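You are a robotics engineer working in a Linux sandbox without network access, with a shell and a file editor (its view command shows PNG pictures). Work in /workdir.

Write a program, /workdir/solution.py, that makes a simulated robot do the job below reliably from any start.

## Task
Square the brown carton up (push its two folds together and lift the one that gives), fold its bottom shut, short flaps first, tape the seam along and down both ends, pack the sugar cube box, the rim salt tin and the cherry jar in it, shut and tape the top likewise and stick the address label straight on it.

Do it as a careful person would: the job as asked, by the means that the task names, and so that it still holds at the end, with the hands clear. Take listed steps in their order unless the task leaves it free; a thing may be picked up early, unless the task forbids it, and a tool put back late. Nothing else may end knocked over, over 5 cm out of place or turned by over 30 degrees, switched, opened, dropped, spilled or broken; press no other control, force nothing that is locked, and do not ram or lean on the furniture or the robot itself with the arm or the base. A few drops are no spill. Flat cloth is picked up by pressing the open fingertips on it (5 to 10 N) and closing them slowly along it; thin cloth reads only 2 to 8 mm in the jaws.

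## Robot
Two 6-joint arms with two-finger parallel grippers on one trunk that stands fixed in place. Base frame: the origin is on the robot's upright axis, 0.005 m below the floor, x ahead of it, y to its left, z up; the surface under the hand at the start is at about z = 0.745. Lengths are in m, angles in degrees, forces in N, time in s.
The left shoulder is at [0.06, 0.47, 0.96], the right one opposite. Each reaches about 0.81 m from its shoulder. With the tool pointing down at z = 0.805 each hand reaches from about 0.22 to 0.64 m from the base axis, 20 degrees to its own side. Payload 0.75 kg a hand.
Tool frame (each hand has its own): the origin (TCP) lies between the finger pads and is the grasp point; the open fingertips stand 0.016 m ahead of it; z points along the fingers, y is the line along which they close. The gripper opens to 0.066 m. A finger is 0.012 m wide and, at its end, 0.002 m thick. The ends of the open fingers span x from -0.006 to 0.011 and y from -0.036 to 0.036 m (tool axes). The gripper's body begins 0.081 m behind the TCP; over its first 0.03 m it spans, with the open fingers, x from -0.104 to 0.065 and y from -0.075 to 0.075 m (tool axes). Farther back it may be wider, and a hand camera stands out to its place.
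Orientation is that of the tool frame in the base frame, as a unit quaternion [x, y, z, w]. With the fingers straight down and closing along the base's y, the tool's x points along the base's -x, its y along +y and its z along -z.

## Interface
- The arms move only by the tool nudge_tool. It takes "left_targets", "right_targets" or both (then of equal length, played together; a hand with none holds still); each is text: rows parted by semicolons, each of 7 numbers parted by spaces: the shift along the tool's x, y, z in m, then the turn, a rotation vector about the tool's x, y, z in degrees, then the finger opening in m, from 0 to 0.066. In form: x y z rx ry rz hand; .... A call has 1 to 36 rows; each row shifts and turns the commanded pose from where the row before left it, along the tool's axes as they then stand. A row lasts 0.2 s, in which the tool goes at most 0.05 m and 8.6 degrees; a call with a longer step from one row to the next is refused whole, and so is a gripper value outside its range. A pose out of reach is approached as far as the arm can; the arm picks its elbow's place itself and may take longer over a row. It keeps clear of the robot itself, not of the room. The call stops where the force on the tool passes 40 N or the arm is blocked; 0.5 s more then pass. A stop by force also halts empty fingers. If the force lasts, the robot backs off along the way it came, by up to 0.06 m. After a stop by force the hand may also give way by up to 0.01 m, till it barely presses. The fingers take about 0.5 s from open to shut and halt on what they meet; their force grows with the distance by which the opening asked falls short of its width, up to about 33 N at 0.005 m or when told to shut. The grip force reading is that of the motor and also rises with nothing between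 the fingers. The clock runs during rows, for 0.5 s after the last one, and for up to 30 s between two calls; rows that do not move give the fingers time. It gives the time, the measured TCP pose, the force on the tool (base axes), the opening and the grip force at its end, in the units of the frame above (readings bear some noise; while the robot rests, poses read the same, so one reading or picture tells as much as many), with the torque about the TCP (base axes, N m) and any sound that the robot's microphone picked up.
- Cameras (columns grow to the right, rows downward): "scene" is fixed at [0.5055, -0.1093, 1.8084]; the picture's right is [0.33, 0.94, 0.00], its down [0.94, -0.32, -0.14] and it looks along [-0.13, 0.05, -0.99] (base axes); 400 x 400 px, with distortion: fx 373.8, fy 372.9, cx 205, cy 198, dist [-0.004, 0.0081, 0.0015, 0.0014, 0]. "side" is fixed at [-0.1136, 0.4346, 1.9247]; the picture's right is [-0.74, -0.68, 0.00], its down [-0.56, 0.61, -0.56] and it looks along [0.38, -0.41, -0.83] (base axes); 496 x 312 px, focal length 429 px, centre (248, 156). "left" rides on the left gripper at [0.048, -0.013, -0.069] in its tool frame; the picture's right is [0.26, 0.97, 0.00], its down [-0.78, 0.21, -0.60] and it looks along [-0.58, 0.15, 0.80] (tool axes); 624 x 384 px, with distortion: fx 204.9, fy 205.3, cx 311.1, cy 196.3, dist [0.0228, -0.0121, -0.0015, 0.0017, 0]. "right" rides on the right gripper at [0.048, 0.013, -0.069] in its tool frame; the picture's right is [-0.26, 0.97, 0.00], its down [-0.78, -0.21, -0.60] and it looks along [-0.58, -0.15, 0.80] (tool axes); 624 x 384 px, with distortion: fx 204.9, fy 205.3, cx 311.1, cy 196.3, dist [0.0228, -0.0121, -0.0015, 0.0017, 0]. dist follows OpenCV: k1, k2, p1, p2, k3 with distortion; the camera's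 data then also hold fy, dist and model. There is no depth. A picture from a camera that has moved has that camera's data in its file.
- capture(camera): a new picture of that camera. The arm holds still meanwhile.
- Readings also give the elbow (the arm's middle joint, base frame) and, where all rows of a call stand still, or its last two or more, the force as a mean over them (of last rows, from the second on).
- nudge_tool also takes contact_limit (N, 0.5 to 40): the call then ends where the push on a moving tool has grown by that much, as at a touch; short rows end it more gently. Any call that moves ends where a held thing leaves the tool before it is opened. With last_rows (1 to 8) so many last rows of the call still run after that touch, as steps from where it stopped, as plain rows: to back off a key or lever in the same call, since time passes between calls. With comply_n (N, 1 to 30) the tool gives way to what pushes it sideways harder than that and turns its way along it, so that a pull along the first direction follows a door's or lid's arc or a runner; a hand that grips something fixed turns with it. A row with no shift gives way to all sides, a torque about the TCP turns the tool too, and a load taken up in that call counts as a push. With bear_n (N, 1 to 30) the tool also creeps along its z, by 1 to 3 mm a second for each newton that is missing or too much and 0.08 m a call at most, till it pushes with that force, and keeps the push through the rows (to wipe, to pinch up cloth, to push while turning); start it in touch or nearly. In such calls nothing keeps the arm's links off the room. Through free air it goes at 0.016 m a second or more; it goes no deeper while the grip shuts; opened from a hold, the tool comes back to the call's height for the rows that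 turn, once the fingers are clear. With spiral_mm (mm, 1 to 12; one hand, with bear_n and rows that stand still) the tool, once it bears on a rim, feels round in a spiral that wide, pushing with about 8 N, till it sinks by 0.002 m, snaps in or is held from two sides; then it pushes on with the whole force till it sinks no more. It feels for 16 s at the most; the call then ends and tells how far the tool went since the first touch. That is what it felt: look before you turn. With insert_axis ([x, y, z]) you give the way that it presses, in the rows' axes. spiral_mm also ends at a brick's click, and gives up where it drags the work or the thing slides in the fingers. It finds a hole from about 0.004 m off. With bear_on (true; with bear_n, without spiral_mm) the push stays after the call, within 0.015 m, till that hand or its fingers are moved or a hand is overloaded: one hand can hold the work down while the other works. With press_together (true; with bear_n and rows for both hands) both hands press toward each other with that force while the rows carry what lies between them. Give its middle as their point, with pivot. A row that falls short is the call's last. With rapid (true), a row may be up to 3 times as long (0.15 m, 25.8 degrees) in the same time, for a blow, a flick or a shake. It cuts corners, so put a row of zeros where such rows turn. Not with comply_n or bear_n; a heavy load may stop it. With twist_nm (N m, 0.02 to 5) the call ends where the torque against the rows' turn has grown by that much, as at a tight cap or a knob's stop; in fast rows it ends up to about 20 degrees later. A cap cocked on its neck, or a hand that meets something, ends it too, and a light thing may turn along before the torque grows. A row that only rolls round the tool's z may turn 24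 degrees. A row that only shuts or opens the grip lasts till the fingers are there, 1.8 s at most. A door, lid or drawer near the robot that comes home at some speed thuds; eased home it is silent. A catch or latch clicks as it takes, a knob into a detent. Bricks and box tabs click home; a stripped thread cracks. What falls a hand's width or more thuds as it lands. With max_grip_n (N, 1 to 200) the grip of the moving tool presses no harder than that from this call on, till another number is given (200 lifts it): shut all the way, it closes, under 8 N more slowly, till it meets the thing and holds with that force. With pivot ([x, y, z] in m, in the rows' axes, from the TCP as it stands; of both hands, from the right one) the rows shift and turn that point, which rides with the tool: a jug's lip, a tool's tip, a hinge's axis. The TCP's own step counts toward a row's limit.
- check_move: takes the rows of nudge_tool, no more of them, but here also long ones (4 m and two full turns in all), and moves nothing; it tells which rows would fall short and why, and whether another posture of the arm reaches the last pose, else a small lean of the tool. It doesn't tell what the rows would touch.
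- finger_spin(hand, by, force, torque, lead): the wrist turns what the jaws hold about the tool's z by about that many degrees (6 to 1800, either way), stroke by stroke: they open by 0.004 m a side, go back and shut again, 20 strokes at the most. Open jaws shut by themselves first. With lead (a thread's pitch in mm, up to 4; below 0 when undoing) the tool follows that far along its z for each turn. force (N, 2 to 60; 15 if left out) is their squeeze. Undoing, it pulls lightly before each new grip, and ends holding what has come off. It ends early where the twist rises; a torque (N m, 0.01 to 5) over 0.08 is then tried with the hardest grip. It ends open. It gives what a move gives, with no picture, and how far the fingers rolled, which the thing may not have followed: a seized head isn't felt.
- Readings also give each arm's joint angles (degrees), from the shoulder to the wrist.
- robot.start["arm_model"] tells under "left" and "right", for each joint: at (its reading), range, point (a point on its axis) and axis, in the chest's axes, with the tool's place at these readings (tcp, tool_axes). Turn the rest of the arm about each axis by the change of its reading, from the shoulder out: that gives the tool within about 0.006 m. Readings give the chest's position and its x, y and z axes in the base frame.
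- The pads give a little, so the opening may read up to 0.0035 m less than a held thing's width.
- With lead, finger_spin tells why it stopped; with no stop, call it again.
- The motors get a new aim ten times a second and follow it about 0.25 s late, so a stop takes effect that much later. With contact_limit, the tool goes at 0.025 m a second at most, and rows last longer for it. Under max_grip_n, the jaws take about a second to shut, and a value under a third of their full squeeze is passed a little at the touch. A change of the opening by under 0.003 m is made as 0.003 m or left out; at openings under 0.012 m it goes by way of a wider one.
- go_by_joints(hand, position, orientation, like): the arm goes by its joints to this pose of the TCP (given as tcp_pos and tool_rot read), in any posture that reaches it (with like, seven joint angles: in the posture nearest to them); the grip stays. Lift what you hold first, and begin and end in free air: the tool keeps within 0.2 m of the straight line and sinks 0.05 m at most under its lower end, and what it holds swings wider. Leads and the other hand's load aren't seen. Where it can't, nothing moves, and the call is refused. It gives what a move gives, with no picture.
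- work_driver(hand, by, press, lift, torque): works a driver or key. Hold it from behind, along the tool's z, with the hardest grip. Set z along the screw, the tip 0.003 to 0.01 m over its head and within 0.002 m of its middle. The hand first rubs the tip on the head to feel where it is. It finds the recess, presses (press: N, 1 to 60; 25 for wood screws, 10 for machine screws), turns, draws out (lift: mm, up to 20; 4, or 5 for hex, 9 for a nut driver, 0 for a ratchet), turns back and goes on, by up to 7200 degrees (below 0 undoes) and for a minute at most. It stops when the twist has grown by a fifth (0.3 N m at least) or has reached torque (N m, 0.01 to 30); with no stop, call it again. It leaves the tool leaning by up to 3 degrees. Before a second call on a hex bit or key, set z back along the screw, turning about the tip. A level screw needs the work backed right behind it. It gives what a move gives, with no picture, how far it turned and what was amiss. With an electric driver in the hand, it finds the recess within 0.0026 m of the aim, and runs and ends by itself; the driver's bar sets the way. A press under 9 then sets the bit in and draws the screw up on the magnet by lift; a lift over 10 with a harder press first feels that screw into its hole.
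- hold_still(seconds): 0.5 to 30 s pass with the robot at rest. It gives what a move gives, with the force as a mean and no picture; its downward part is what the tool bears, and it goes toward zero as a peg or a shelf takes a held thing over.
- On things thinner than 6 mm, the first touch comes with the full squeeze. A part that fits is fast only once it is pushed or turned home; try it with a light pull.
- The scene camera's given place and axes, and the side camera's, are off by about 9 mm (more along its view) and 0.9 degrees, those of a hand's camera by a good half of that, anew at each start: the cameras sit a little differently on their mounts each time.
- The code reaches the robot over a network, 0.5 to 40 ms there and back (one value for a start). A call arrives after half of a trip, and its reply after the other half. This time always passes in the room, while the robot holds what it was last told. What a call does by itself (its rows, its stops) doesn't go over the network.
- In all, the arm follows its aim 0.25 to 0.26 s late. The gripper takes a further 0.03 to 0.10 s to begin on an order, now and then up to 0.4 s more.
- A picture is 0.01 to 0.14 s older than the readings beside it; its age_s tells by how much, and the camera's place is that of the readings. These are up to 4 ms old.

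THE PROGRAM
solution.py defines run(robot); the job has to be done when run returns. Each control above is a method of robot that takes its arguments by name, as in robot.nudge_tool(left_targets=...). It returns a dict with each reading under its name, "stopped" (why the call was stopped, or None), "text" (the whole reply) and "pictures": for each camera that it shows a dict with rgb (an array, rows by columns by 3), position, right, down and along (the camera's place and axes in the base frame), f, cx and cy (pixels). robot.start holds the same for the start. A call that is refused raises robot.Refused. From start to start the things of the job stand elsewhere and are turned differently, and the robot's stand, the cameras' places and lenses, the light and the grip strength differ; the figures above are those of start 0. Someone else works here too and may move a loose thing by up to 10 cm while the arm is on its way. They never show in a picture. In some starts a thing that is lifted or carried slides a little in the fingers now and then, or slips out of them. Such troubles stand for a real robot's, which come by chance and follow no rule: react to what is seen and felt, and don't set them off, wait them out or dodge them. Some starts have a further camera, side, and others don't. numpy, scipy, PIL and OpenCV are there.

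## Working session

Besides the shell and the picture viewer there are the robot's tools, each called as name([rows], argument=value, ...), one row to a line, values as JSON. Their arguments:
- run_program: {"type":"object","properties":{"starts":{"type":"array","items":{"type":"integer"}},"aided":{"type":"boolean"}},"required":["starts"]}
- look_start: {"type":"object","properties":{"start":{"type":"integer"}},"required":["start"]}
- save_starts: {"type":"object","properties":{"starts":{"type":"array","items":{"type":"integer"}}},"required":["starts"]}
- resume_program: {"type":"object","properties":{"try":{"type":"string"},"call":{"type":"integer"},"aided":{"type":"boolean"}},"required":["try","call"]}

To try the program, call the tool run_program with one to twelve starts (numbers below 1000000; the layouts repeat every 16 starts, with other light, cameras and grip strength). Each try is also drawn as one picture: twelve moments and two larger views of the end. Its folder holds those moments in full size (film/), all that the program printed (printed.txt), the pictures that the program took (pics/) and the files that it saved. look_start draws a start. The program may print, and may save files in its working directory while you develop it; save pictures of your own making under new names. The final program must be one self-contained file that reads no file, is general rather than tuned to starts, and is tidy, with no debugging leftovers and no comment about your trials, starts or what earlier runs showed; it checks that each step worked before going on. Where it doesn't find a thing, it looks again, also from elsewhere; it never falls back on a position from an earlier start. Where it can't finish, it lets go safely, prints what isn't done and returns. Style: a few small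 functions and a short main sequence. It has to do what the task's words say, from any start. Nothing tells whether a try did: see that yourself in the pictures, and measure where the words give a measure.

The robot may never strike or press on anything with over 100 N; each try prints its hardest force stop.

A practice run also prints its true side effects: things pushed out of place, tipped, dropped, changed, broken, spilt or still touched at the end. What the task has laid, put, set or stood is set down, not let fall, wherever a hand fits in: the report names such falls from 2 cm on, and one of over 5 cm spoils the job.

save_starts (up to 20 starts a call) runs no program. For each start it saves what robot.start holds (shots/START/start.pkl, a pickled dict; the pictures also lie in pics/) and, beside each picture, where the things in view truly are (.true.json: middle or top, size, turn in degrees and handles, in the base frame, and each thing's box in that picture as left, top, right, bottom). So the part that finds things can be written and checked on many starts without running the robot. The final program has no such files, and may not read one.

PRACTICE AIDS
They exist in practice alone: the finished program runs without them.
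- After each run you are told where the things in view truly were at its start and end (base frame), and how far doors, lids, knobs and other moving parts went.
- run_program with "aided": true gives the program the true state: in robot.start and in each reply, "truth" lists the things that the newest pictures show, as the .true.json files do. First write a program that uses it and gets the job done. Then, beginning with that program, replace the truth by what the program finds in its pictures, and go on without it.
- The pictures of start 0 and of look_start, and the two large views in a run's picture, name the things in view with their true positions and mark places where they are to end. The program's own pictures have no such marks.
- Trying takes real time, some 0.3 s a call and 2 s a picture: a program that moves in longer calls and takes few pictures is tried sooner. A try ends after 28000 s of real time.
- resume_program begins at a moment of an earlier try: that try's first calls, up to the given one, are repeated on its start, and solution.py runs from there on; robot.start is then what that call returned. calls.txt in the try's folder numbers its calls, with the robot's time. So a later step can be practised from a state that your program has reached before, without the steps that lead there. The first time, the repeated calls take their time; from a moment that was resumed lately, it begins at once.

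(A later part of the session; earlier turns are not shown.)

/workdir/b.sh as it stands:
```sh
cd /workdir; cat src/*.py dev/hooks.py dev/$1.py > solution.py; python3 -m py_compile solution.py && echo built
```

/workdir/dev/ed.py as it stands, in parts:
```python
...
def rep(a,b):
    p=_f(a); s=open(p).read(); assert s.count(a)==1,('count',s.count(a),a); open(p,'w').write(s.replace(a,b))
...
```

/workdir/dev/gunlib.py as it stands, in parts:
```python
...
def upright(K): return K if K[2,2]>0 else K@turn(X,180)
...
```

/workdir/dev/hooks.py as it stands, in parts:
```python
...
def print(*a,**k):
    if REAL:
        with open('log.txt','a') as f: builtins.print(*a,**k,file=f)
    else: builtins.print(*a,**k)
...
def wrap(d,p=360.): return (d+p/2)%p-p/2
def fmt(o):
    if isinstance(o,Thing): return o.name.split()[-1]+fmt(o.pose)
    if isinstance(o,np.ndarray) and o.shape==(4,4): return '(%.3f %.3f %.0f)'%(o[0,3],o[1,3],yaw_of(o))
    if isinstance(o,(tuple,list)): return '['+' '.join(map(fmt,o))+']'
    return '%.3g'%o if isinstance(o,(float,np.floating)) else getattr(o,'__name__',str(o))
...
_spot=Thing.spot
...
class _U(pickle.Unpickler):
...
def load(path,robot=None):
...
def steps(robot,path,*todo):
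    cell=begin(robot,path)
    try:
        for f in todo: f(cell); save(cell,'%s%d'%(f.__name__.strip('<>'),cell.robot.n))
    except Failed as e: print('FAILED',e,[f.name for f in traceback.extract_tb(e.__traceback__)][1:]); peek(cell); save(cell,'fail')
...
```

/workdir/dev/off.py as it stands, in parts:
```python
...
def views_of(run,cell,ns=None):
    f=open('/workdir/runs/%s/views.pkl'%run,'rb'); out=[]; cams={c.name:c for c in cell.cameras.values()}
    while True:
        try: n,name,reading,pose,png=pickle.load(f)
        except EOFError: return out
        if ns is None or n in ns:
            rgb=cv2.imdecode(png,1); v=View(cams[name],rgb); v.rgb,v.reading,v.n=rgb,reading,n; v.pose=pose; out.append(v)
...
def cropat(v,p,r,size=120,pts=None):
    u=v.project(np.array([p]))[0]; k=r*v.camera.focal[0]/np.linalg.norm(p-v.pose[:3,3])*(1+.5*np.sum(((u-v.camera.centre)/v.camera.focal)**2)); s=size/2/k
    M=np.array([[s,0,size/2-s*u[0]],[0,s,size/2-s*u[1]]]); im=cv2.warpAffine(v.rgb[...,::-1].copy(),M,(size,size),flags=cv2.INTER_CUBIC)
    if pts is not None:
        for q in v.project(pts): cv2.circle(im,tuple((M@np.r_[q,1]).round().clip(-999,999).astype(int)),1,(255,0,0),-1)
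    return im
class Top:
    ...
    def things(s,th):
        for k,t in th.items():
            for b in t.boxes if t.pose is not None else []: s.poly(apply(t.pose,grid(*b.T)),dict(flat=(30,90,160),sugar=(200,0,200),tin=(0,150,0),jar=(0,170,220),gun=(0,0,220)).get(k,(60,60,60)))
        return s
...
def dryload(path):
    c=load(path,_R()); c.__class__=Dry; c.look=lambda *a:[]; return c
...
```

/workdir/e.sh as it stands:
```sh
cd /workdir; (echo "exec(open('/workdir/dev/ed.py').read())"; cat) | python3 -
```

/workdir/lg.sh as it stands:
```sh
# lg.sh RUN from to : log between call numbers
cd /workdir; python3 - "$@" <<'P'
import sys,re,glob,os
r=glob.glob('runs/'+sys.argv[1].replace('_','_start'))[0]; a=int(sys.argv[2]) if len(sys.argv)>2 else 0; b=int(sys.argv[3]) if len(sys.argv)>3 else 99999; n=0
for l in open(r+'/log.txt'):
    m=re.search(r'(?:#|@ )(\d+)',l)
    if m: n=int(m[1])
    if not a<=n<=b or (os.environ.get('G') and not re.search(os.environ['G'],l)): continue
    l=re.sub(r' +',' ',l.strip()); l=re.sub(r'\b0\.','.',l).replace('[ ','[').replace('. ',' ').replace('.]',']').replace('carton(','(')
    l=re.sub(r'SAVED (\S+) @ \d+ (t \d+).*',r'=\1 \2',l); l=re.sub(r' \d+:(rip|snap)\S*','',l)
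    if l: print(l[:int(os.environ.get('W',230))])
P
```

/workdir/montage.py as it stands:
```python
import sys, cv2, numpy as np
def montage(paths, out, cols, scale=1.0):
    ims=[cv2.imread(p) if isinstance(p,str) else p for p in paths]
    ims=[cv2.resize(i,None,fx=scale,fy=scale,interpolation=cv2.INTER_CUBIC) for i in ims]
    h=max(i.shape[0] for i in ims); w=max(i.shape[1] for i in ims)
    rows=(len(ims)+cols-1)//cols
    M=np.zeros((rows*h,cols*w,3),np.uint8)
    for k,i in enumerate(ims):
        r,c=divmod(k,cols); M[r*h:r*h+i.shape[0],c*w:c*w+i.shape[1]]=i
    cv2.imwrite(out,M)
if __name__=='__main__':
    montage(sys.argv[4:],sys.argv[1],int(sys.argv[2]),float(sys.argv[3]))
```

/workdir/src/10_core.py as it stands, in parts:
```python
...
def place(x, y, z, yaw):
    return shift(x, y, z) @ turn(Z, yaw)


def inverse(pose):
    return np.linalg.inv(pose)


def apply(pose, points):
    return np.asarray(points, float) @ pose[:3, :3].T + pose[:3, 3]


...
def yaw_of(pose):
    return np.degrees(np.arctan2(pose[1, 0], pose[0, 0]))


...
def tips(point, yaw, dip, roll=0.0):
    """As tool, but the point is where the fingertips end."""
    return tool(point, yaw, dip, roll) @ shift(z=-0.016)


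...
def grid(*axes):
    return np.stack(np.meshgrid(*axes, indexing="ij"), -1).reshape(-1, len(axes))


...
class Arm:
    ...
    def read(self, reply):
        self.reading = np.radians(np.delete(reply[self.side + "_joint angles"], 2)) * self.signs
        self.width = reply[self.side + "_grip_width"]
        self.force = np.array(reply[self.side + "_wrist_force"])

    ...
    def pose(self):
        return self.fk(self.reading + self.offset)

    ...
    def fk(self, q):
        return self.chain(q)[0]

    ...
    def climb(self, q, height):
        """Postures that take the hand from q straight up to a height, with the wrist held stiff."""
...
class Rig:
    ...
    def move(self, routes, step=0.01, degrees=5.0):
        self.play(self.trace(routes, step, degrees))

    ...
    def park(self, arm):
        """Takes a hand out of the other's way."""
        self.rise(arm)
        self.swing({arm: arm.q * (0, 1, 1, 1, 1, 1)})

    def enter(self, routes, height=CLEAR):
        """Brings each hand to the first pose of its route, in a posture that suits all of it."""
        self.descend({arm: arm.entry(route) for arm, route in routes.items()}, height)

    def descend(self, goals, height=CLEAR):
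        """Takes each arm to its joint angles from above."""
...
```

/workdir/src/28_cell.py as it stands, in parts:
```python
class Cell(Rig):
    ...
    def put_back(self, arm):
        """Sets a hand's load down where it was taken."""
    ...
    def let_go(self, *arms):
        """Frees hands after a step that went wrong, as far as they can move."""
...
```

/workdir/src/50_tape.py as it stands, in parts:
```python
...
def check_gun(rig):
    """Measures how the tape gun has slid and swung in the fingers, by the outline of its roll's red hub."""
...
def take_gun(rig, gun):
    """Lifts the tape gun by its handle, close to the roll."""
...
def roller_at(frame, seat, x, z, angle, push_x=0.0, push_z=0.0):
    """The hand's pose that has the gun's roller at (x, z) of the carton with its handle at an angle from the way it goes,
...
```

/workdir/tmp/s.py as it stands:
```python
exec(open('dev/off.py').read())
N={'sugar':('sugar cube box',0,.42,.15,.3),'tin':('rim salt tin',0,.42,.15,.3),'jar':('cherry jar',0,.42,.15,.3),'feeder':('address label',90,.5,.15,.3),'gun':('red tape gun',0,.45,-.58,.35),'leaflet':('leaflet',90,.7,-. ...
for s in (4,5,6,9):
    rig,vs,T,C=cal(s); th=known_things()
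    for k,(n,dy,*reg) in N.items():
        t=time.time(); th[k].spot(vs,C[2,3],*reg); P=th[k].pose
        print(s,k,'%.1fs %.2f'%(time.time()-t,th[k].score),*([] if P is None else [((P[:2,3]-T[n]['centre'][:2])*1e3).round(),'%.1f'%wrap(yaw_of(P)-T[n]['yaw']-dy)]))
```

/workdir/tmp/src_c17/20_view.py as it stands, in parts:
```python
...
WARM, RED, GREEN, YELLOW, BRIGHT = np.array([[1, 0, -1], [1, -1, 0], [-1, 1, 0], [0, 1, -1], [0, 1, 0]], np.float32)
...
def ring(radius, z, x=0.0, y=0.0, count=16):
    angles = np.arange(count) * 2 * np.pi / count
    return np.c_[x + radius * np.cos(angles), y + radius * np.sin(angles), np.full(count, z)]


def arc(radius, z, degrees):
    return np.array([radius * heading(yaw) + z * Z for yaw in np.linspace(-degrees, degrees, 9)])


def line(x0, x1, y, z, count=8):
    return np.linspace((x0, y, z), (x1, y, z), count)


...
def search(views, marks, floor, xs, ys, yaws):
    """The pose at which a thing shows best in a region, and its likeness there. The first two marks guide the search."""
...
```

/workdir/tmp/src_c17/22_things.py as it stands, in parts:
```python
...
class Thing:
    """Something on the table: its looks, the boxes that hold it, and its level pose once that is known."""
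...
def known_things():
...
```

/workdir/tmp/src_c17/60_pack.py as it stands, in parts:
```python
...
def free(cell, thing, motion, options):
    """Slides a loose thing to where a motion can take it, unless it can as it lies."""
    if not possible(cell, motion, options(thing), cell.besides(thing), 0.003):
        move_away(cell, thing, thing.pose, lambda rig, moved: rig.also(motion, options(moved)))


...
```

```bash
cd /workdir; cat > dev/rg.py <<'E'
def trial(cell):
    global GUN_GRASP
    gun,right=cell.things['gun'],cell.right
    cell.park(cell.left)
    for x,z,dip in ((-.034,.0186,56),(-.032,.012,56),(-.030,.008,56),(-.032,.014,50),(-.034,.0186,56),(-.032,.012,56)):
        GUN_GRASP=tips([x,-.019,z],0,dip,180); print('VAR',x,z,dip)
        try:
            free(cell, gun, take_gun, lambda moved: [(moved,)])
            take_gun(cell,gun)
            frame=place(.36,-.2,gun.pose[2,3]+.142,-55)
            for st in ((0.16, 0.12, 100),(0.155, 0.012, 112),(0,.07,80),(-0.14, 0.04, 22),(-0.165, -0.015, 75),(0.05, 0.12, 80)):
                P=roller_at(frame,right.held,*st)
                if st[2]==100: cell.enter({right:[P,roller_at(frame,right.held,0,.07,80),roller_at(frame,right.held,-.14,.04,22)]}); check_gun(cell)
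                else: cell.move({right:[P]},step=.02)
            cell.descend({right:right.climb(right.taken,right.fk(right.taken)[2,3]+.105)[-1]}); check_gun(cell)
            cell.put_back(right)
        except Failed as e: print('F',e); cell.let_go(right)
def run(robot):
    k=int(os.getcwd().split('start')[1].split('/')[0].split('_')[0])
    steps(robot,{227:'120_start227',216:'117_start216',254:'135_start254',264:'135_start264'}[k]+'/survey37',trial)
E
sh b.sh rg; ls runs | tail -16 | tr '\n' ' '; ls runs/120_start227/survey* runs/117_start216/survey* runs/135_start2{54,64}/survey*; cat l1.sh
```

```text
built
130_start244 132_start236 133_start236 134_start236 135_start236 135_start244 135_start246 135_start249 135_start253 135_start254 135_start255 135_start256 135_start259 135_start263 135_start264 135_start266 runs/117_start216/survey37.pkl
runs/120_start227/survey37.pkl
runs/135_start254/survey37.pkl
runs/135_start264/survey37.pkl
cd /workdir; cut -c1-${W:-150} runs/$(ls runs | tail -1)/log.txt | sed -E 's/([0-9])\.( |\])/\1\2/g; s/  */ /g; s/ th 9[0-9]//'
```

```bash
cd /workdir; ls runs | tail -4; tail -22 solution.py; grep -n "73, 51\|skew) <" src/*.py
```

```text
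135_start259
135_start263
135_start264
135_start266
    h.__name__=name; globals()[name]=h
_after('check_gun',gun_true); _after('move_good',lambda r,g,e,*_:good_true(r,'left',g,e)); _after('drag_good',lambda r,g,e,*_:good_true(r,'dragged',g,e))
def trial(cell):
    global GUN_GRASP
    gun,right=cell.things['gun'],cell.right
    cell.park(cell.left)
    for x,z,dip in ((-.034,.0186,56),(-.032,.012,56),(-.030,.008,56),(-.032,.014,50),(-.034,.0186,56),(-.032,.012,56)):
        GUN_GRASP=tips([x,-.019,z],0,dip,180); print('VAR',x,z,dip)
        try:
            free(cell, gun, take_gun, lambda moved: [(moved,)])
            take_gun(cell,gun)
            frame=place(.36,-.2,gun.pose[2,3]+.142,-55)
            for st in ((0.16, 0.12, 100),(0.155, 0.012, 112),(0,.07,80),(-0.14, 0.04, 22),(-0.165, -0.015, 75),(0.05, 0.12, 80)):
                P=roller_at(frame,right.held,*st)
                if st[2]==100: cell.enter({right:[P,roller_at(frame,right.held,0,.07,80),roller_at(frame,right.held,-.14,.04,22)]}); check_gun(cell)
                else: cell.move({right:[P]},step=.02)
            cell.descend({right:right.climb(right.taken,right.fk(right.taken)[2,3]+.105)[-1]}); check_gun(cell)
            cell.put_back(right)
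        except Failed as e: print('F',e); cell.let_go(right)
def run(robot):
    k=int(os.getcwd().split('start')[1].split('/')[0].split('_')[0])
    steps(robot,{227:'120_start227',216:'117_start216',254:'135_start254',264:'135_start264'}[k]+'/survey37',trial)
src/40_carton.py:15:                         for row in ((0.014, 0.045, 0.078, 0.078), (73, 51, 42, 36), (1, 0.4, 0, 0)))
src/40_carton.py:134:    require(tube is not flat and abs(tube.skew) < 22, "the carton did not open")
```

resume_program(try="120_start227", call=37, aided=true)

```text
start 227: the program ran to its end; ended at 498 s after 210 calls; force stops 0; side effects: none; picture: runs/136_start227/film.png
truly, at the start (base frame, m): brown carton middle [0.374, -0.162, 0.736], turned -68.0 degrees; sugar cube box middle [0.329, 0.062, 0.752], turned 62.0 degrees; brown carton inside top [0.328, -0.18, 0.823], turned -68.0 degrees; rim salt tin middle [0.456, 0.11, 0.752], turned 39.0 degrees; cherry jar middle [0.566, 0.241, 0.765], turned 96.0 degrees; address label middle [0.573, 0.068, 0.81], turned -73.0 degrees; brown carton left wall middle [0.361, -0.129, 0.743], turned to 2.0 degrees (shut 90.0, open 0.0); brown carton left bottom flap middle [0.273, -0.165, 0.743], turned to 0.0 degrees (shut 90.0, open 0.0); brown carton front bottom flap middle [0.282, -0.199, 0.736], turned to 0.0 degrees (shut 90.0, open 0.0); brown carton left top flap middle [0.449, -0.094, 0.743], turned to 0.0 degrees (shut 90.0, open 0.0); label feeder middle [0.597, 0.076, 0.772], turned -73.0 degrees; brown carton front top flap middle [0.466, -0.125, 0.736], turned to 0.0 degrees (shut 90.0, open 0.0); brown carton back wall middle [0.437, -0.32, 0.746], turned to 178.0 degrees (shut 90.0, open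 0.0); brown carton back bottom flap middle [0.345, -0.356, 0.746], turned to 0.0 degrees (shut 90.0, open 0.0); brown carton back top flap middle [0.529, -0.283, 0.746], turned to 0.0 degrees (shut 90.0, open 0.0)
truly, at the end (base frame, m): brown carton middle [0.374, -0.162, 0.736], turned -68.0 degrees; sugar cube box middle [0.329, 0.062, 0.752], turned 62.0 degrees; brown carton inside top [0.328, -0.18, 0.823], turned -68.0 degrees; rim salt tin middle [0.456, 0.11, 0.752], turned 39.0 degrees; cherry jar middle [0.566, 0.241, 0.765], turned 96.0 degrees; address label middle [0.573, 0.068, 0.81], turned -73.0 degrees; red tape gun middle [0.479, -0.619, 0.764], turned -9.0 degrees; brown carton right bottom flap middle [0.362, -0.388, 0.739], turned to -0.0 degrees (shut 90.0, open 0.0); brown carton right wall middle [0.45, -0.352, 0.739], turned to 2.0 degrees (shut 90.0, open 0.0); brown carton back bottom flap middle [0.345, -0.356, 0.746], turned to 0.0 degrees (shut 90.0, open 0.0); brown carton back wall middle [0.437, -0.32, 0.746], turned to 178.0 degrees (shut 90.0, open 0.0); brown carton right top flap middle [0.538, -0.317, 0.739], turned to -0.0 degrees (shut 90.0, open 0.0); brown carton back top flap middle [0.529, -0.283, 0.746], turned to 0.0 degrees (shut 90.0, open 0.0)
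truly, parts that move: brown carton left wall turns from 90 (shut) to 0 (open) degrees: 2 at the start, 2 to 2 on the way, 2 at the end; brown carton left bottom flap turns from 90 (shut) to 0 (open) degrees: 0 at the start, 0 to 0 on the way, 0 at the end; brown carton front bottom flap turns from 90 (shut) to 0 (open) degrees: 0 at the start, 0 to 0 on the way, 0 at the end; brown carton left top flap turns from 90 (shut) to 0 (open) degrees: 0 at the start, 0 to 0 on the way, 0 at the end; brown carton front top flap turns from 90 (shut) to 0 (open) degrees: 0 at the start, 0 to 0 on the way, 0 at the end; brown carton back wall turns from 90 (shut) to 0 (open) degrees: 178 at the start, 178 to 178 on the way, 178 at the end; brown carton back bottom flap turns from 90 (shut) to 0 (open) degrees: 0 at the start, 0 to 0 on the way, 0 at the end; brown carton back top flap turns from 90 (shut) to 0 (open) degrees: 0 at the start, 0 to 0 on the way, 0 at the end
```

resume_program(try="117_start216", call=37, aided=true)

```text
start 216: the program ran to its end; ended at 435 s after 194 calls; force stops 0; side effects: none; picture: runs/137_start216/film.png
truly, at the start (base frame, m): brown carton middle [0.444, -0.218, 0.748], turned -76.0 degrees; sugar cube box middle [0.275, 0.048, 0.763], turned 111.0 degrees; brown carton inside top [0.396, -0.23, 0.835], turned -76.0 degrees; rim salt tin middle [0.368, 0.016, 0.763], turned 179.0 degrees; cherry jar middle [0.333, 0.168, 0.776], turned -142.0 degrees; address label middle [0.481, 0.074, 0.821], turned -76.0 degrees; brown carton left bottom flap middle [0.344, -0.207, 0.755], turned to 0.0 degrees (shut 90.0, open 0.0); brown carton front bottom flap middle [0.348, -0.242, 0.748], turned to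 0.0 degrees (shut 90.0, open 0.0); brown carton left wall middle [0.436, -0.184, 0.755], turned to 2.0 degrees (shut 90.0, open 0.0); brown carton back bottom flap middle [0.389, -0.407, 0.758], turned to 0.0 degrees (shut 90.0, open 0.0); label feeder middle [0.506, 0.08, 0.784], turned -76.0 degrees; brown carton back wall middle [0.485, -0.383, 0.758], turned to 178.0 degrees (shut 90.0, open 0.0); brown carton left top flap middle [0.528, -0.161, 0.755], turned to 0.0 degrees (shut 90.0, open 0.0); brown carton front top flap middle [0.54, -0.195, 0.748], turned to 0.0 degrees (shut 90.0, open 0.0); brown carton back top flap middle [0.581, -0.36, 0.758], turned to 0.0 degrees (shut 90.0, open 0.0)
truly, at the end (base frame, m): brown carton middle [0.444, -0.218, 0.748], turned -76.0 degrees; sugar cube box middle [0.275, 0.048, 0.763], turned 111.0 degrees; brown carton inside top [0.396, -0.23, 0.835], turned -76.0 degrees; rim salt tin middle [0.368, 0.016, 0.763], turned 179.0 degrees; cherry jar middle [0.333, 0.168, 0.776], turned -142.0 degrees; address label middle [0.481, 0.074, 0.821], turned -76.0 degrees; red tape gun middle [0.598, -0.697, 0.775], turned 24.0 degrees; brown carton right wall middle [0.493, -0.417, 0.751], turned to 2.0 degrees (shut 90.0, open 0.0); brown carton right bottom flap middle [0.401, -0.44, 0.751], turned to -0.0 degrees (shut 90.0, open 0.0); brown carton right top flap middle [0.585, -0.395, 0.751], turned to -0.0 degrees (shut 90.0, open 0.0); brown carton back wall middle [0.485, -0.383, 0.758], turned to 178.0 degrees (shut 90.0, open 0.0); brown carton back bottom flap middle [0.389, -0.407, 0.758], turned to 0.0 degrees (shut 90.0, open 0.0); brown carton back top flap middle [0.581, -0.36, 0.758], turned to 0.0 degrees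 (shut 90.0, open 0.0)
truly, parts that move: brown carton left bottom flap turns from 90 (shut) to 0 (open) degrees: 0 at the start, 0 to 0 on the way, 0 at the end; brown carton front bottom flap turns from 90 (shut) to 0 (open) degrees: 0 at the start, 0 to 0 on the way, 0 at the end; brown carton left wall turns from 90 (shut) to 0 (open) degrees: 2 at the start, 2 to 2 on the way, 2 at the end; brown carton back bottom flap turns from 90 (shut) to 0 (open) degrees: 0 at the start, 0 to 0 on the way, 0 at the end; brown carton back wall turns from 90 (shut) to 0 (open) degrees: 178 at the start, 178 to 178 on the way, 178 at the end; brown carton left top flap turns from 90 (shut) to 0 (open) degrees: 0 at the start, 0 to 0 on the way, 0 at the end; brown carton front top flap turns from 90 (shut) to 0 (open) degrees: 0 at the start, 0 to 0 on the way, 0 at the end; brown carton back top flap turns from 90 (shut) to 0 (open) degrees: 0 at the start, 0 to 0 on the way, 0 at the end
```

resume_program(try="135_start254", call=37, aided=true)

```text
start 254: the program ran to its end; ended at 504 s after 219 calls; force stops 0; side effects: none; picture: runs/138_start254/film.png
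truly, at the start (base frame, m): brown carton middle [0.339, -0.093, 0.744], turned -91.0 degrees; sugar cube box middle [0.24, 0.155, 0.759], turned -91.0 degrees; brown carton inside top [0.289, -0.091, 0.83], turned -91.0 degrees; rim salt tin middle [0.388, 0.073, 0.759], turned -108.0 degrees; cherry jar middle [0.471, 0.057, 0.772], turned 162.0 degrees; address label middle [0.451, 0.18, 0.817], turned -91.0 degrees; brown carton back wall middle [0.335, -0.263, 0.754], turned to 178.0 degrees (shut 90.0, open 0.0); brown carton back top flap middle [0.433, -0.265, 0.754], turned to 0.0 degrees (shut 90.0, open 0.0); brown carton front top flap middle [0.438, -0.095, 0.744], turned to 0.0 degrees (shut 90.0, open 0.0); brown carton left wall middle [0.34, -0.058, 0.751], turned to 2.0 degrees (shut 90.0, open 0.0); brown carton left top flap middle [0.435, -0.06, 0.751], turned to 0.0 degrees (shut 90.0, open 0.0); brown carton back bottom flap middle [0.236, -0.26, 0.754], turned to 0.0 degrees (shut 90.0, open 0.0); brown carton front bottom flap middle [0.24, -0.09, 0.744], turned to 0.0 degrees (shut 90.0, open 0.0); brown carton left bottom flap middle [0.245, -0.055, 0.751], turned to 0.0 degrees (shut 90.0, open 0.0); label feeder middle [0.477, 0.179, 0.779], turned -91.0 degrees; leaflet middle [0.715, -0.187, 0.875], turned -91.0 degrees
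truly, at the end (base frame, m): brown carton middle [0.339, -0.093, 0.744], turned -91.0 degrees; sugar cube box middle [0.24, 0.155, 0.759], turned -91.0 degrees; brown carton inside top [0.289, -0.091, 0.83], turned -91.0 degrees; rim salt tin middle [0.388, 0.073, 0.759], turned -108.0 degrees; cherry jar middle [0.471, 0.057, 0.772], turned 162.0 degrees; address label middle [0.451, 0.18, 0.817], turned -91.0 degrees; red tape gun middle [0.456, -0.565, 0.771], turned 8.0 degrees; brown carton right top flap middle [0.429, -0.3, 0.747], turned to -0.0 degrees (shut 90.0, open 0.0); brown carton back top flap middle [0.433, -0.265, 0.754], turned to 0.0 degrees (shut 90.0, open 0.0); brown carton back wall middle [0.335, -0.263, 0.754], turned to 178.0 degrees (shut 90.0, open 0.0); brown carton back bottom flap middle [0.236, -0.26, 0.754], turned to 0.0 degrees (shut 90.0, open 0.0); label feeder middle [0.477, 0.179, 0.779], turned -91.0 degrees
truly, parts that move: brown carton back wall turns from 90 (shut) to 0 (open) degrees: 178 at the start, 178 to 178 on the way, 178 at the end; brown carton back top flap turns from 90 (shut) to 0 (open) degrees: 0 at the start, 0 to 0 on the way, 0 at the end; brown carton front top flap turns from 90 (shut) to 0 (open) degrees: 0 at the start, 0 to 0 on the way, 0 at the end; brown carton left wall turns from 90 (shut) to 0 (open) degrees: 2 at the start, 2 to 2 on the way, 2 at the end; brown carton left top flap turns from 90 (shut) to 0 (open) degrees: 0 at the start, 0 to 0 on the way, 0 at the end; brown carton back bottom flap turns from 90 (shut) to 0 (open) degrees: 0 at the start, 0 to 0 on the way, 0 at the end; brown carton front bottom flap turns from 90 (shut) to 0 (open) degrees: 0 at the start, 0 to 0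 on the way, 0 at the end; brown carton left bottom flap turns from 90 (shut) to 0 (open) degrees: 0 at the start, 0 to 0 on the way, 0 at the end
```

```bash
cd /workdir; cat > dev/gv.py <<'E'
import sys,re,glob
for d in sorted(sum([glob.glob('runs/%s_start*'%b) for b in sys.argv[1:]],[])):
  print(d[5:],end='')
  for l in open(d+'/log.txt'):
    m=re.search(r'believed \[(.*?)\] (\S+) true \[(.*?)\] in (\S+) out (\S+) w (\S+)',l)
    if m: b=m[1].split(); t=m[3].split(); print(' |%d,%d %.0f/%d,%d %.0f w%s'%(float(b[0]),float(b[2]),float(m[2]),float(t[0]),float(t[2]),float(m[5]),m[6]),end='')
    elif 'VAR' in l: print('\n ',l[l.index('VAR'):].strip(),end='')
    elif re.search('^F | F |stopped|thud',l): print(' ',l.strip()[-50:],end='')
  print()
E
python3 dev/gv.py 136 137 138
```

```text
136_start227
  VAR -0.034 0.0186 56 |0,16 -21/-7,13 -22 w21.9 |0,16 -21/4,19 -21 w21.9 |0,16 -21/-8,14 -21 w21.9
  VAR -0.032 0.012 56 |13,23 -14/6,20 -15 w21.9 |14,22 -14/16,25 -14 w21.9 |13,23 -14/5,20 -15 w21.9
  VAR -0.03 0.008 56 |14,22 -13/5,18 -14 w21.9 |13,23 -13/17,25 -13 w21.9 |13,23 -14/6,20 -14 w21.9
  VAR -0.032 0.014 50 |11,25 -10/3,21 -11 w21.9 |11,25 -10/14,28 -10 w21.9 |11,25 -10/3,22 -11 w21.9
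  VAR -0.034 0.0186 56 |8,11 -22/1,9 -22 w21.9 |8,11 -22/12,14 -22 w21.9 |8,11 -22/0,8 -22 w21.9
  VAR -0.032 0.012 56 |13,21 -15/5,17 -16 w21.9 |13,21 -15/16,23 -15 w21.9 |13,21 -15/5,18 -15 w21.9
137_start216
  VAR -0.034 0.0186 56 |2,17 -20/7,15 -20 w21.6 |2,17 -20/2,12 -20 w21.6 |2,17 -20/7,13 -21 w21.6
  VAR -0.032 0.012 56 |5,18 -17/10,15 -18 w21.8 |4,18 -17/4,13 -17 w21.8 |5,18 -17/9,15 -18 w21.8
  VAR -0.03 0.008 56 |6,18 -16/11,15 -17 w21.8 |6,18 -16/7,11 -16 w21.8 |6,18 -16/11,14 -16 w21.8
  VAR -0.032 0.014 50 |4,20 -13/9,17 -13 w21.6 |4,20 -13/4,15 -12 w21.6 |4,20 -13/8,17 -13 w21.6
  VAR -0.034 0.0186 56 |0,13 -22/5,11 -22 w21.6 |0,13 -22/-1,9 -22 w21.6 |0,13 -22/5,10 -23 w21.6
  VAR -0.032 0.012 56 |6,17 -17/11,14 -18 w21.8 |6,17 -17/6,12 -17 w21.8 |6,17 -17/12,14 -18 w21.8
138_start254
  VAR -0.034 0.0186 56 |4,20 -19/4,18 -19 w21.7 |7,9 -22/7,7 -22 w21.7  F the tape gun has slipped in the fingers
  VAR -0.032 0.012 56 |11,23 -14/11,21 -15 w21.8 |11,23 -14/12,21 -15 w21.8 |19,22 -15/20,17 -15 w21.7
  VAR -0.03 0.008 56 |10,22 -14/11,19 -14 w21.9 |11,21 -14/11,20 -14 w21.9 |15,20 -14/14,17 -14 w21.8
  VAR -0.032 0.014 50 |3,24 -11/4,20 -12 w21.8 |3,24 -11/3,22 -12 w21.8 |8,23 -11/6,20 -12 w21.9
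  VAR -0.034 0.0186 56 |2,17 -20/2,15 -20 w21.7 |2,17 -20/2,15 -20 w21.7 |2,17 -20/1,14 -20 w21.7
  VAR -0.032 0.012 56 |8,23 -15/8,20 -15 w21.9 |6,18 -17/6,15 -17 w21.9 |6,18 -17/7,15 -17 w21.9
```

```bash
cd /workdir; sh e.sh <<'E'
rep("tips([-0.034, -0.019, 0.0186], 0, 56, 180)","tips([-0.033, -0.019, 0.012], 0, 56, 180)")
rep("(-0.033, 0, 0.022), ring","(-0.033, 0, 0.012), ring")
rep("for droop in (22, 0)","for droop in (18, 0)")
E
W=200 sh lg.sh 135_256 715 775; W=200 sh lg.sh 135_264 505 560; cat > tmp/a.py <<'E'
exec(open('dev/off.py').read())
rows=[]
for run,p,n0 in (('135_start256',(.346,.102,.773),725),('135_start264',(.372,.123,.757),515)):
    f=sorted(glob.glob('runs/%s/fail*.pkl'%run))[-1]; c=dryload(f[5:-4]); vs=views_of(run,c,range(n0,n0+75))
    print([(v.n,v.camera.name) for v in vs])
    ims=[cropat(v,np.array(p),.08,150) for v in vs][:16]; ims+=[0*ims[0]]*(16-len(ims)); rows+=[np.hstack(ims[:8]),np.hstack(ims[8:])]
cv2.imwrite('tmp/m.png',np.vstack(rows))
E
python3 tmp/a.py
```

```text
#725 nudge_tool stopped in row 9 (right hand): the held thing left the tool; the commanded pose is now the measured one
FAILED something has slipped out of the fingers ['pack_one', 'pack', 'perform', 'h', 'move_good', 'move', 'move', 'play', 'play', 'require']
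#728 err [5 -1 1] yaw -.8 roll -180 tilt -.1 th 92 fl 89 89 90 90 | 0 ? 0 1
=fail728 t 1326
#745 LOC (.381 -.204 -84) moved (.000 .001 -0) skew 1 hits [206] err [5 -1 1] yaw -.6 roll -180 tilt -.0 th 92 fl 89 89 ? 90 | 0 0 0 1
?move_good 0s no; ?move_good 0s [jar(.388 .084 0) (.391 -.286 -114) 1 30 53 .23] room 12; plan move_good 0s room 12 [jar(.388 .084 0) (.391 -.286 -114) 1 30 53 .23]
spot jar .09 NO
spot jar .11 NO
spot jar .16 NO
spot jar .21 NO
FAILED the cherry jar is not to be seen ['pack_one', 'pack', 'perform', 'h', 'move_good', 'reach_good', 'confirm', 'find', 'require']
#774 err [5 -1 1] yaw -.7 roll 180 tilt .0 th 92 fl 89 ? 90 90 | 0 0 0 1
=fail774 t 1401
#515 nudge_tool stopped in row 7 (right hand): the held thing left the tool; the commanded pose is now the measured one heard: thud
FAILED something has slipped out of the fingers ['pack_one', 'pack', 'perform', 'h', 'move_good', 'move', 'move', 'play', 'play', 'require']
#518 err [ - -4] yaw .1 roll -180 tilt -.0 th 92 fl 89 89 90 90 | 0 0 0 1 515:thud
=fail518 t 938
#535 LOC (.403 -.154 -76) moved (-.000 -.001 -0) skew 2 hits [214] err [ 1 -4] yaw .5 roll -180 tilt -.0 th 92 fl 89 89 90 90 | 0 0 0 1
?move_good 0s [jar(.332 .165 0) (.423 -.234 -136) 1 60 53 .23] room 12; plan move_good 0s room 12 [jar(.332 .165 0) (.423 -.234 -136) 1 60 53 .23]
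spot jar .24 NO
spot jar .16 NO
spot jar .24 NO
spot jar .25 NO
FAILED the cherry jar is not to be seen ['pack_one', 'pack', 'perform', 'h', 'move_good', 'reach_good', 'confirm', 'find', 'require']
[(743, 'right'), (744, 'left'), (745, 'scene'), (752, 'right'), (758, 'right'), (759, 'scene'), (765, 'right'), (766, 'scene'), (772, 'right'), (773, 'scene'), (789, 'right'), (790, 'left'), (791, 'scene'), (798, 'right')]
[(533, 'right'), (534, 'left'), (535, 'scene'), (542, 'right'), (548, 'right'), (549, 'scene'), (555, 'right'), (556, 'scene'), (562, 'right'), (563, 'scene'), (579, 'right'), (580, 'left'), (581, 'scene'), (588, 'right')]
```

View /workdir/tmp/m.png

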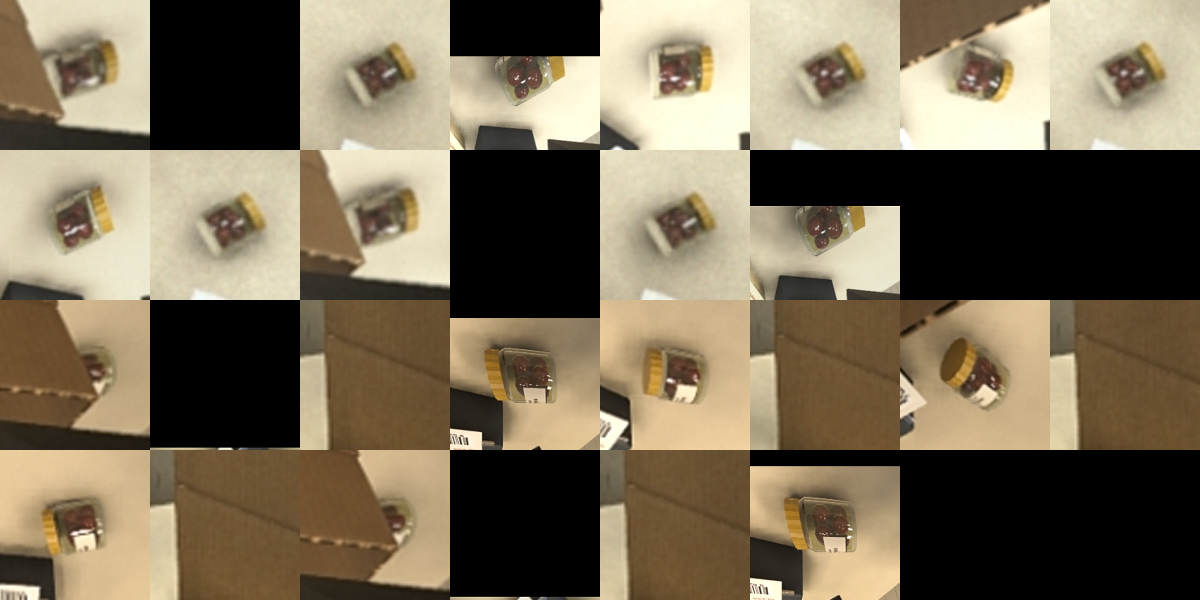

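```bash
cd /workdir; cp -r src tmp/src_c18; sh e.sh <<'E'
rep('''        """Whether the thing is found within some reach of a point of the table, and near a yaw if one is given."""''',
    '''        """How surely the thing is found within some reach of a point of the table, and near a yaw if one is given."""''')
rep('''            self.pose = pose
        return score > 0.3
''','''            self.pose = pose
        return score * (score > 0.3)


class Tippable(Thing):
    """A round thing that may have fallen on its side. Its own x then points to its top."""

    def __init__(self, upright, fallen):
        vars(self).update(vars(upright), upright=upright, fallen=fallen)

    def spot(self, views, near, reach, yaw=None):
        standing = self.upright.spot(views, near, reach)
        lying = 0 if standing > 0.6 else self.fallen.spot(views, near, reach)
        if standing or lying:
            vars(self).update(vars(self.fallen if lying > standing else self.upright))
        return max(standing, lying)
''')
rep('''    handle = line(-0.145, -0.04, -0.019, 0.045)
''','''    handle = line(-0.145, -0.04, -0.019, 0.045)
    lid, cherries = arc(0.0225, 0.024, 50)[:, ::-1] + 0.025 * Z, grid([-0.01, 0.005], [-0.014, 0.014], [0.02])
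''')
rep('''        "jar": Thing("cherry jar",
                     [(ring(0.008, 0.06), ring(0.042, 0.06), YELLOW, 0.5),
                      (ring(0.016, 0.06), ring(0.034, 0.055), YELLOW, 0.5),
                      (ring(0.0205, 0.06), ring(0.0275, 0.056), YELLOW, 0.5)],
                     [[(-0.025, -0.025, 0), (0.025, 0.025, 0.06)]], 0.008),
''','''        "jar": Tippable(Thing("cherry jar",
                              [(ring(0.008, 0.06), ring(0.042, 0.06), YELLOW, 0.5),
                               (ring(0.016, 0.06), ring(0.034, 0.055), YELLOW, 0.5),
                               (ring(0.0205, 0.06), ring(0.0275, 0.056), YELLOW, 0.5)],
                              [[(-0.025, -0.025, 0), (0.025, 0.025, 0.06)]], 0.008),
                        Thing("cherry jar",
                              [(lid, lid - 0.04 * X, YELLOW, 0.5), (cherries, cherries * (1, 3.5, 1), RED, 0.25),
                               (lid - 0.003 * X, lid - 0.009 * X, YELLOW, 0.5),
                               (*(grid([0.022, 0.027], [-y, y], [0.025]) for y in (0.019, 0.027)), YELLOW, 0.4)],
                              [[(-0.03, -0.025, 0), (0.03, 0.025, 0.05)]], 0.008, range(0, 360, 24))),
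''')
E
cat > tmp/a.py <<'E'
exec(open('dev/off.py').read())
rows=[]
for run,p,n0 in (('135_start256',(.346,.102,.773),725),('135_start264',(.372,.123,.757),515)):
    f=sorted(glob.glob('runs/%s/fail*.pkl'%run))[-1]; c=_U(open(f,'rb')).load()[2]; vs=views_of(run,c,range(n0,n0+75)); J=known_things()['jar']; F=J.fallen; near=np.array([p[0]+.02,p[1]-.01,c.carton.pose[2,3]])
    for S in ([3],[4],[5],[6],[8],[13],[4,5],[3,4,5],[4,5,6,7],[3,4,5,6,7,8,9]):
        t=time.time(); s=_spot(F,[vs[i] for i in S],near,.2 if len(S)>1 else .06); print(S,'%.2f'%s,fmt(F.pose) if s else '','up %.2f'%(_spot(J.upright,[vs[i] for i in S],near,.06)*0+search.score),'%.1fs'%(time.time()-t))
    pts=apply(F.pose,np.r_[ring(.0225,.018)[:,::-1],ring(.0225,.03)[:,::-1],ring(.025,-.03)[:,::-1]]+.025*Z)
    rows.append(np.hstack([cropat(vs[i],np.array(p),.05,220,pts) for i in (3,4,5,6,8)]))
cv2.imwrite('tmp/m.png',np.vstack(rows))
E
python3 tmp/a.py
```

```text
[3] 0.42 (0.346 0.110 141) up 0.14 0.1s
[4] 0.49 (0.341 0.103 146) up 0.22 0.1s
[5] 0.43 (0.344 0.103 134) up 0.21 0.1s
[6] 0.42 (0.345 0.107 151) up 0.20 0.1s
[8] 0.56 (0.342 0.108 146) up 0.21 0.1s
[13] 0.42 (0.342 0.108 151) up 0.14 0.1s
[4, 5] 0.42 (0.343 0.104 138) up 0.11 0.2s
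[3, 4, 5] 0.38 (0.345 0.107 141) up 0.11 0.3s
[4, 5, 6, 7] 0.43 (0.343 0.104 136) up 0.15 0.5s
[3, 4, 5, 6, 7, 8, 9] 0.47 (0.341 0.106 149) up 0.21 0.8s
[3] 0.56 (0.366 0.119 -49) up 0.26 0.1s
[4] 0.53 (0.374 0.120 -68) up 0.25 0.1s
[5] 0.00  up 0.08 0.0s
[6] 0.63 (0.370 0.121 -58) up 0.45 0.1s
[8] 0.50 (0.373 0.123 -70) up 0.24 0.1s
[13] 0.56 (0.365 0.119 -49) up 0.25 0.1s
[4, 5] 0.00  up 0.13 0.2s
[3, 4, 5] 0.34 (0.375 0.122 -69) up 0.16 0.3s
[4, 5, 6, 7] 0.37 (0.371 0.121 -61) up 0.21 0.4s
[3, 4, 5, 6, 7, 8, 9] 0.54 (0.372 0.121 -65) up 0.25 0.7s
```

View /workdir/tmp/m.png

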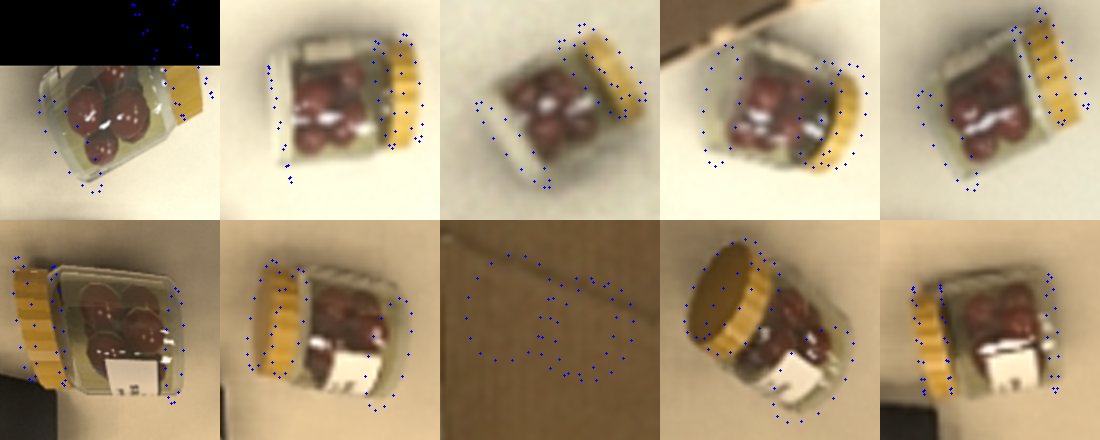

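```bash
cd /workdir; cat > tmp/a.py <<'E'
exec(open('dev/off.py').read())
D=[]
for run,p,n0,yaw in (('135_start256',(.346,.102,.773),725,141),('135_start264',(.372,.123,.757),515,-59)):
    f=sorted(glob.glob('runs/%s/fail*.pkl'%run))[-1]; c=_U(open(f,'rb')).load()[2]; D.append((views_of(run,c,range(n0,n0+75)),np.array([p[0]+.02,p[1]-.01,c.carton.pose[2,3]]),p,yaw))
F=known_things()['jar'].fallen
def marks(deg,e,side,ch):
    lid=arc(0.0225,0.026,deg)[:, ::-1] + 0.025 * Z; cherries=grid([-0.014, 0.004], [-0.012, 0.012], [0.022])
    M=[(lid, lid - 0.035 * X, YELLOW, 0.5), (cherries, cherries * (1, 3.5, 1), RED, 0.25),(lid - (0.004-e) * X, lid - (0.004+e) * X, ch, 0.5)]
    if side&1: M+=[(*(grid([0.024, 0.028], [-y, y], [0.025]) for y in (0.019, 0.027)), YELLOW, 0.4)]
    if side&2: M+=[(*(grid([-.024,-.012,0, 0.012], [-y, y], [0.025]) for y in (0.027,0.020)), BRIGHT, 0.2)]
    return M
for a in [(d,e,s,ch) for d,e in ((50,.002),(70,.002),(70,.003)) for s in (1,2,3) for ch in (YELLOW,)]+[(70,.002,3,WARM),(60,.002,2,WARM+BRIGHT)]:
    F.marks=marks(*a); o=[]
    for vs,near,p,yaw in D:
        for S in ([3],[4],[6],[8],[13],[4,5],[3,4,5],[4,5,6,7]):
            s=_spot(F,[vs[i] for i in S],near,.2 if len(S)>1 else .06); o.append((search.score,wrap(yaw_of(F.pose)-yaw),apply(inverse(F.pose),p)[1]*1e3))
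    o=np.array(o); print(a[:3],'sc',(o[:,0]*10).round().astype(int),'yaw',o[:,1].round().astype(int),'y rms %.1f'%o[:,2].std())
E
python3 tmp/a.py | tr -s ' '
```

```text
(50, 0.002, 1) sc [5 4 3 6 5 3 3 3 7 5 5 5 7 3 4 3] yaw [ 9 6 49 3 9 9 9 9 0 8 1 4 -1 -1 5 1] y rms 3.9
(50, 0.002, 2) sc [6 5 5 7 6 4 4 4 7 5 5 5 7 3 4 3] yaw [14 12 22 5 11 -3 13 12 1 14 2 -6 0 0 0 -5] y rms 5.0
(50, 0.002, 3) sc [5 4 4 6 5 3 3 3 6 5 6 5 6 3 4 3] yaw [ 6 6 13 5 5 -3 4 -3 3 -1 3 6 1 1 3 3] y rms 3.6
(70, 0.002, 1) sc [4 4 3 6 4 3 3 3 7 6 5 5 7 3 4 3] yaw [16 6 16 2 16 16 16 16 -2 8 1 5 -1 -1 5 11] y rms 2.6
(70, 0.002, 2) sc [5 5 5 6 5 4 4 4 7 5 5 5 7 3 4 3] yaw [-3 11 19 3 11 1 12 16 -1 11 3 1 -1 -1 0 6] y rms 4.8
(70, 0.002, 3) sc [4 5 4 6 4 3 3 3 6 5 5 5 6 3 4 3] yaw [ 7 6 15 2 4 0 4 0 -1 6 4 4 0 0 1 5] y rms 3.1
(70, 0.003, 1) sc [4 5 4 6 4 3 3 3 7 6 6 5 7 3 4 4] yaw [16 5 12 2 16 1 1 3 0 8 3 4 -1 -1 4 2] y rms 3.2
(70, 0.003, 2) sc [6 6 5 7 6 4 4 4 7 6 5 6 7 3 4 4] yaw [14 7 18 4 12 5 5 11 -1 6 2 1 0 6 1 6] y rms 3.7
(70, 0.003, 3) sc [5 5 4 6 5 4 4 4 6 6 6 5 6 3 4 4] yaw [14 6 12 4 14 -1 4 3 1 6 5 2 1 1 2 5] y rms 2.5
(70, 0.002, 3) sc [4 5 4 6 4 4 4 4 6 6 5 5 6 3 4 3] yaw [16 6 15 3 15 1 3 -1 -1 6 4 6 0 0 2 4] y rms 2.8
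(60, 0.002, 2) sc [5 7 6 7 5 6 6 6 7 6 6 7 7 3 4 4] yaw [12 9 19 9 11 6 7 9 0 16 5 -2 0 0 1 5] y rms 5.1
```

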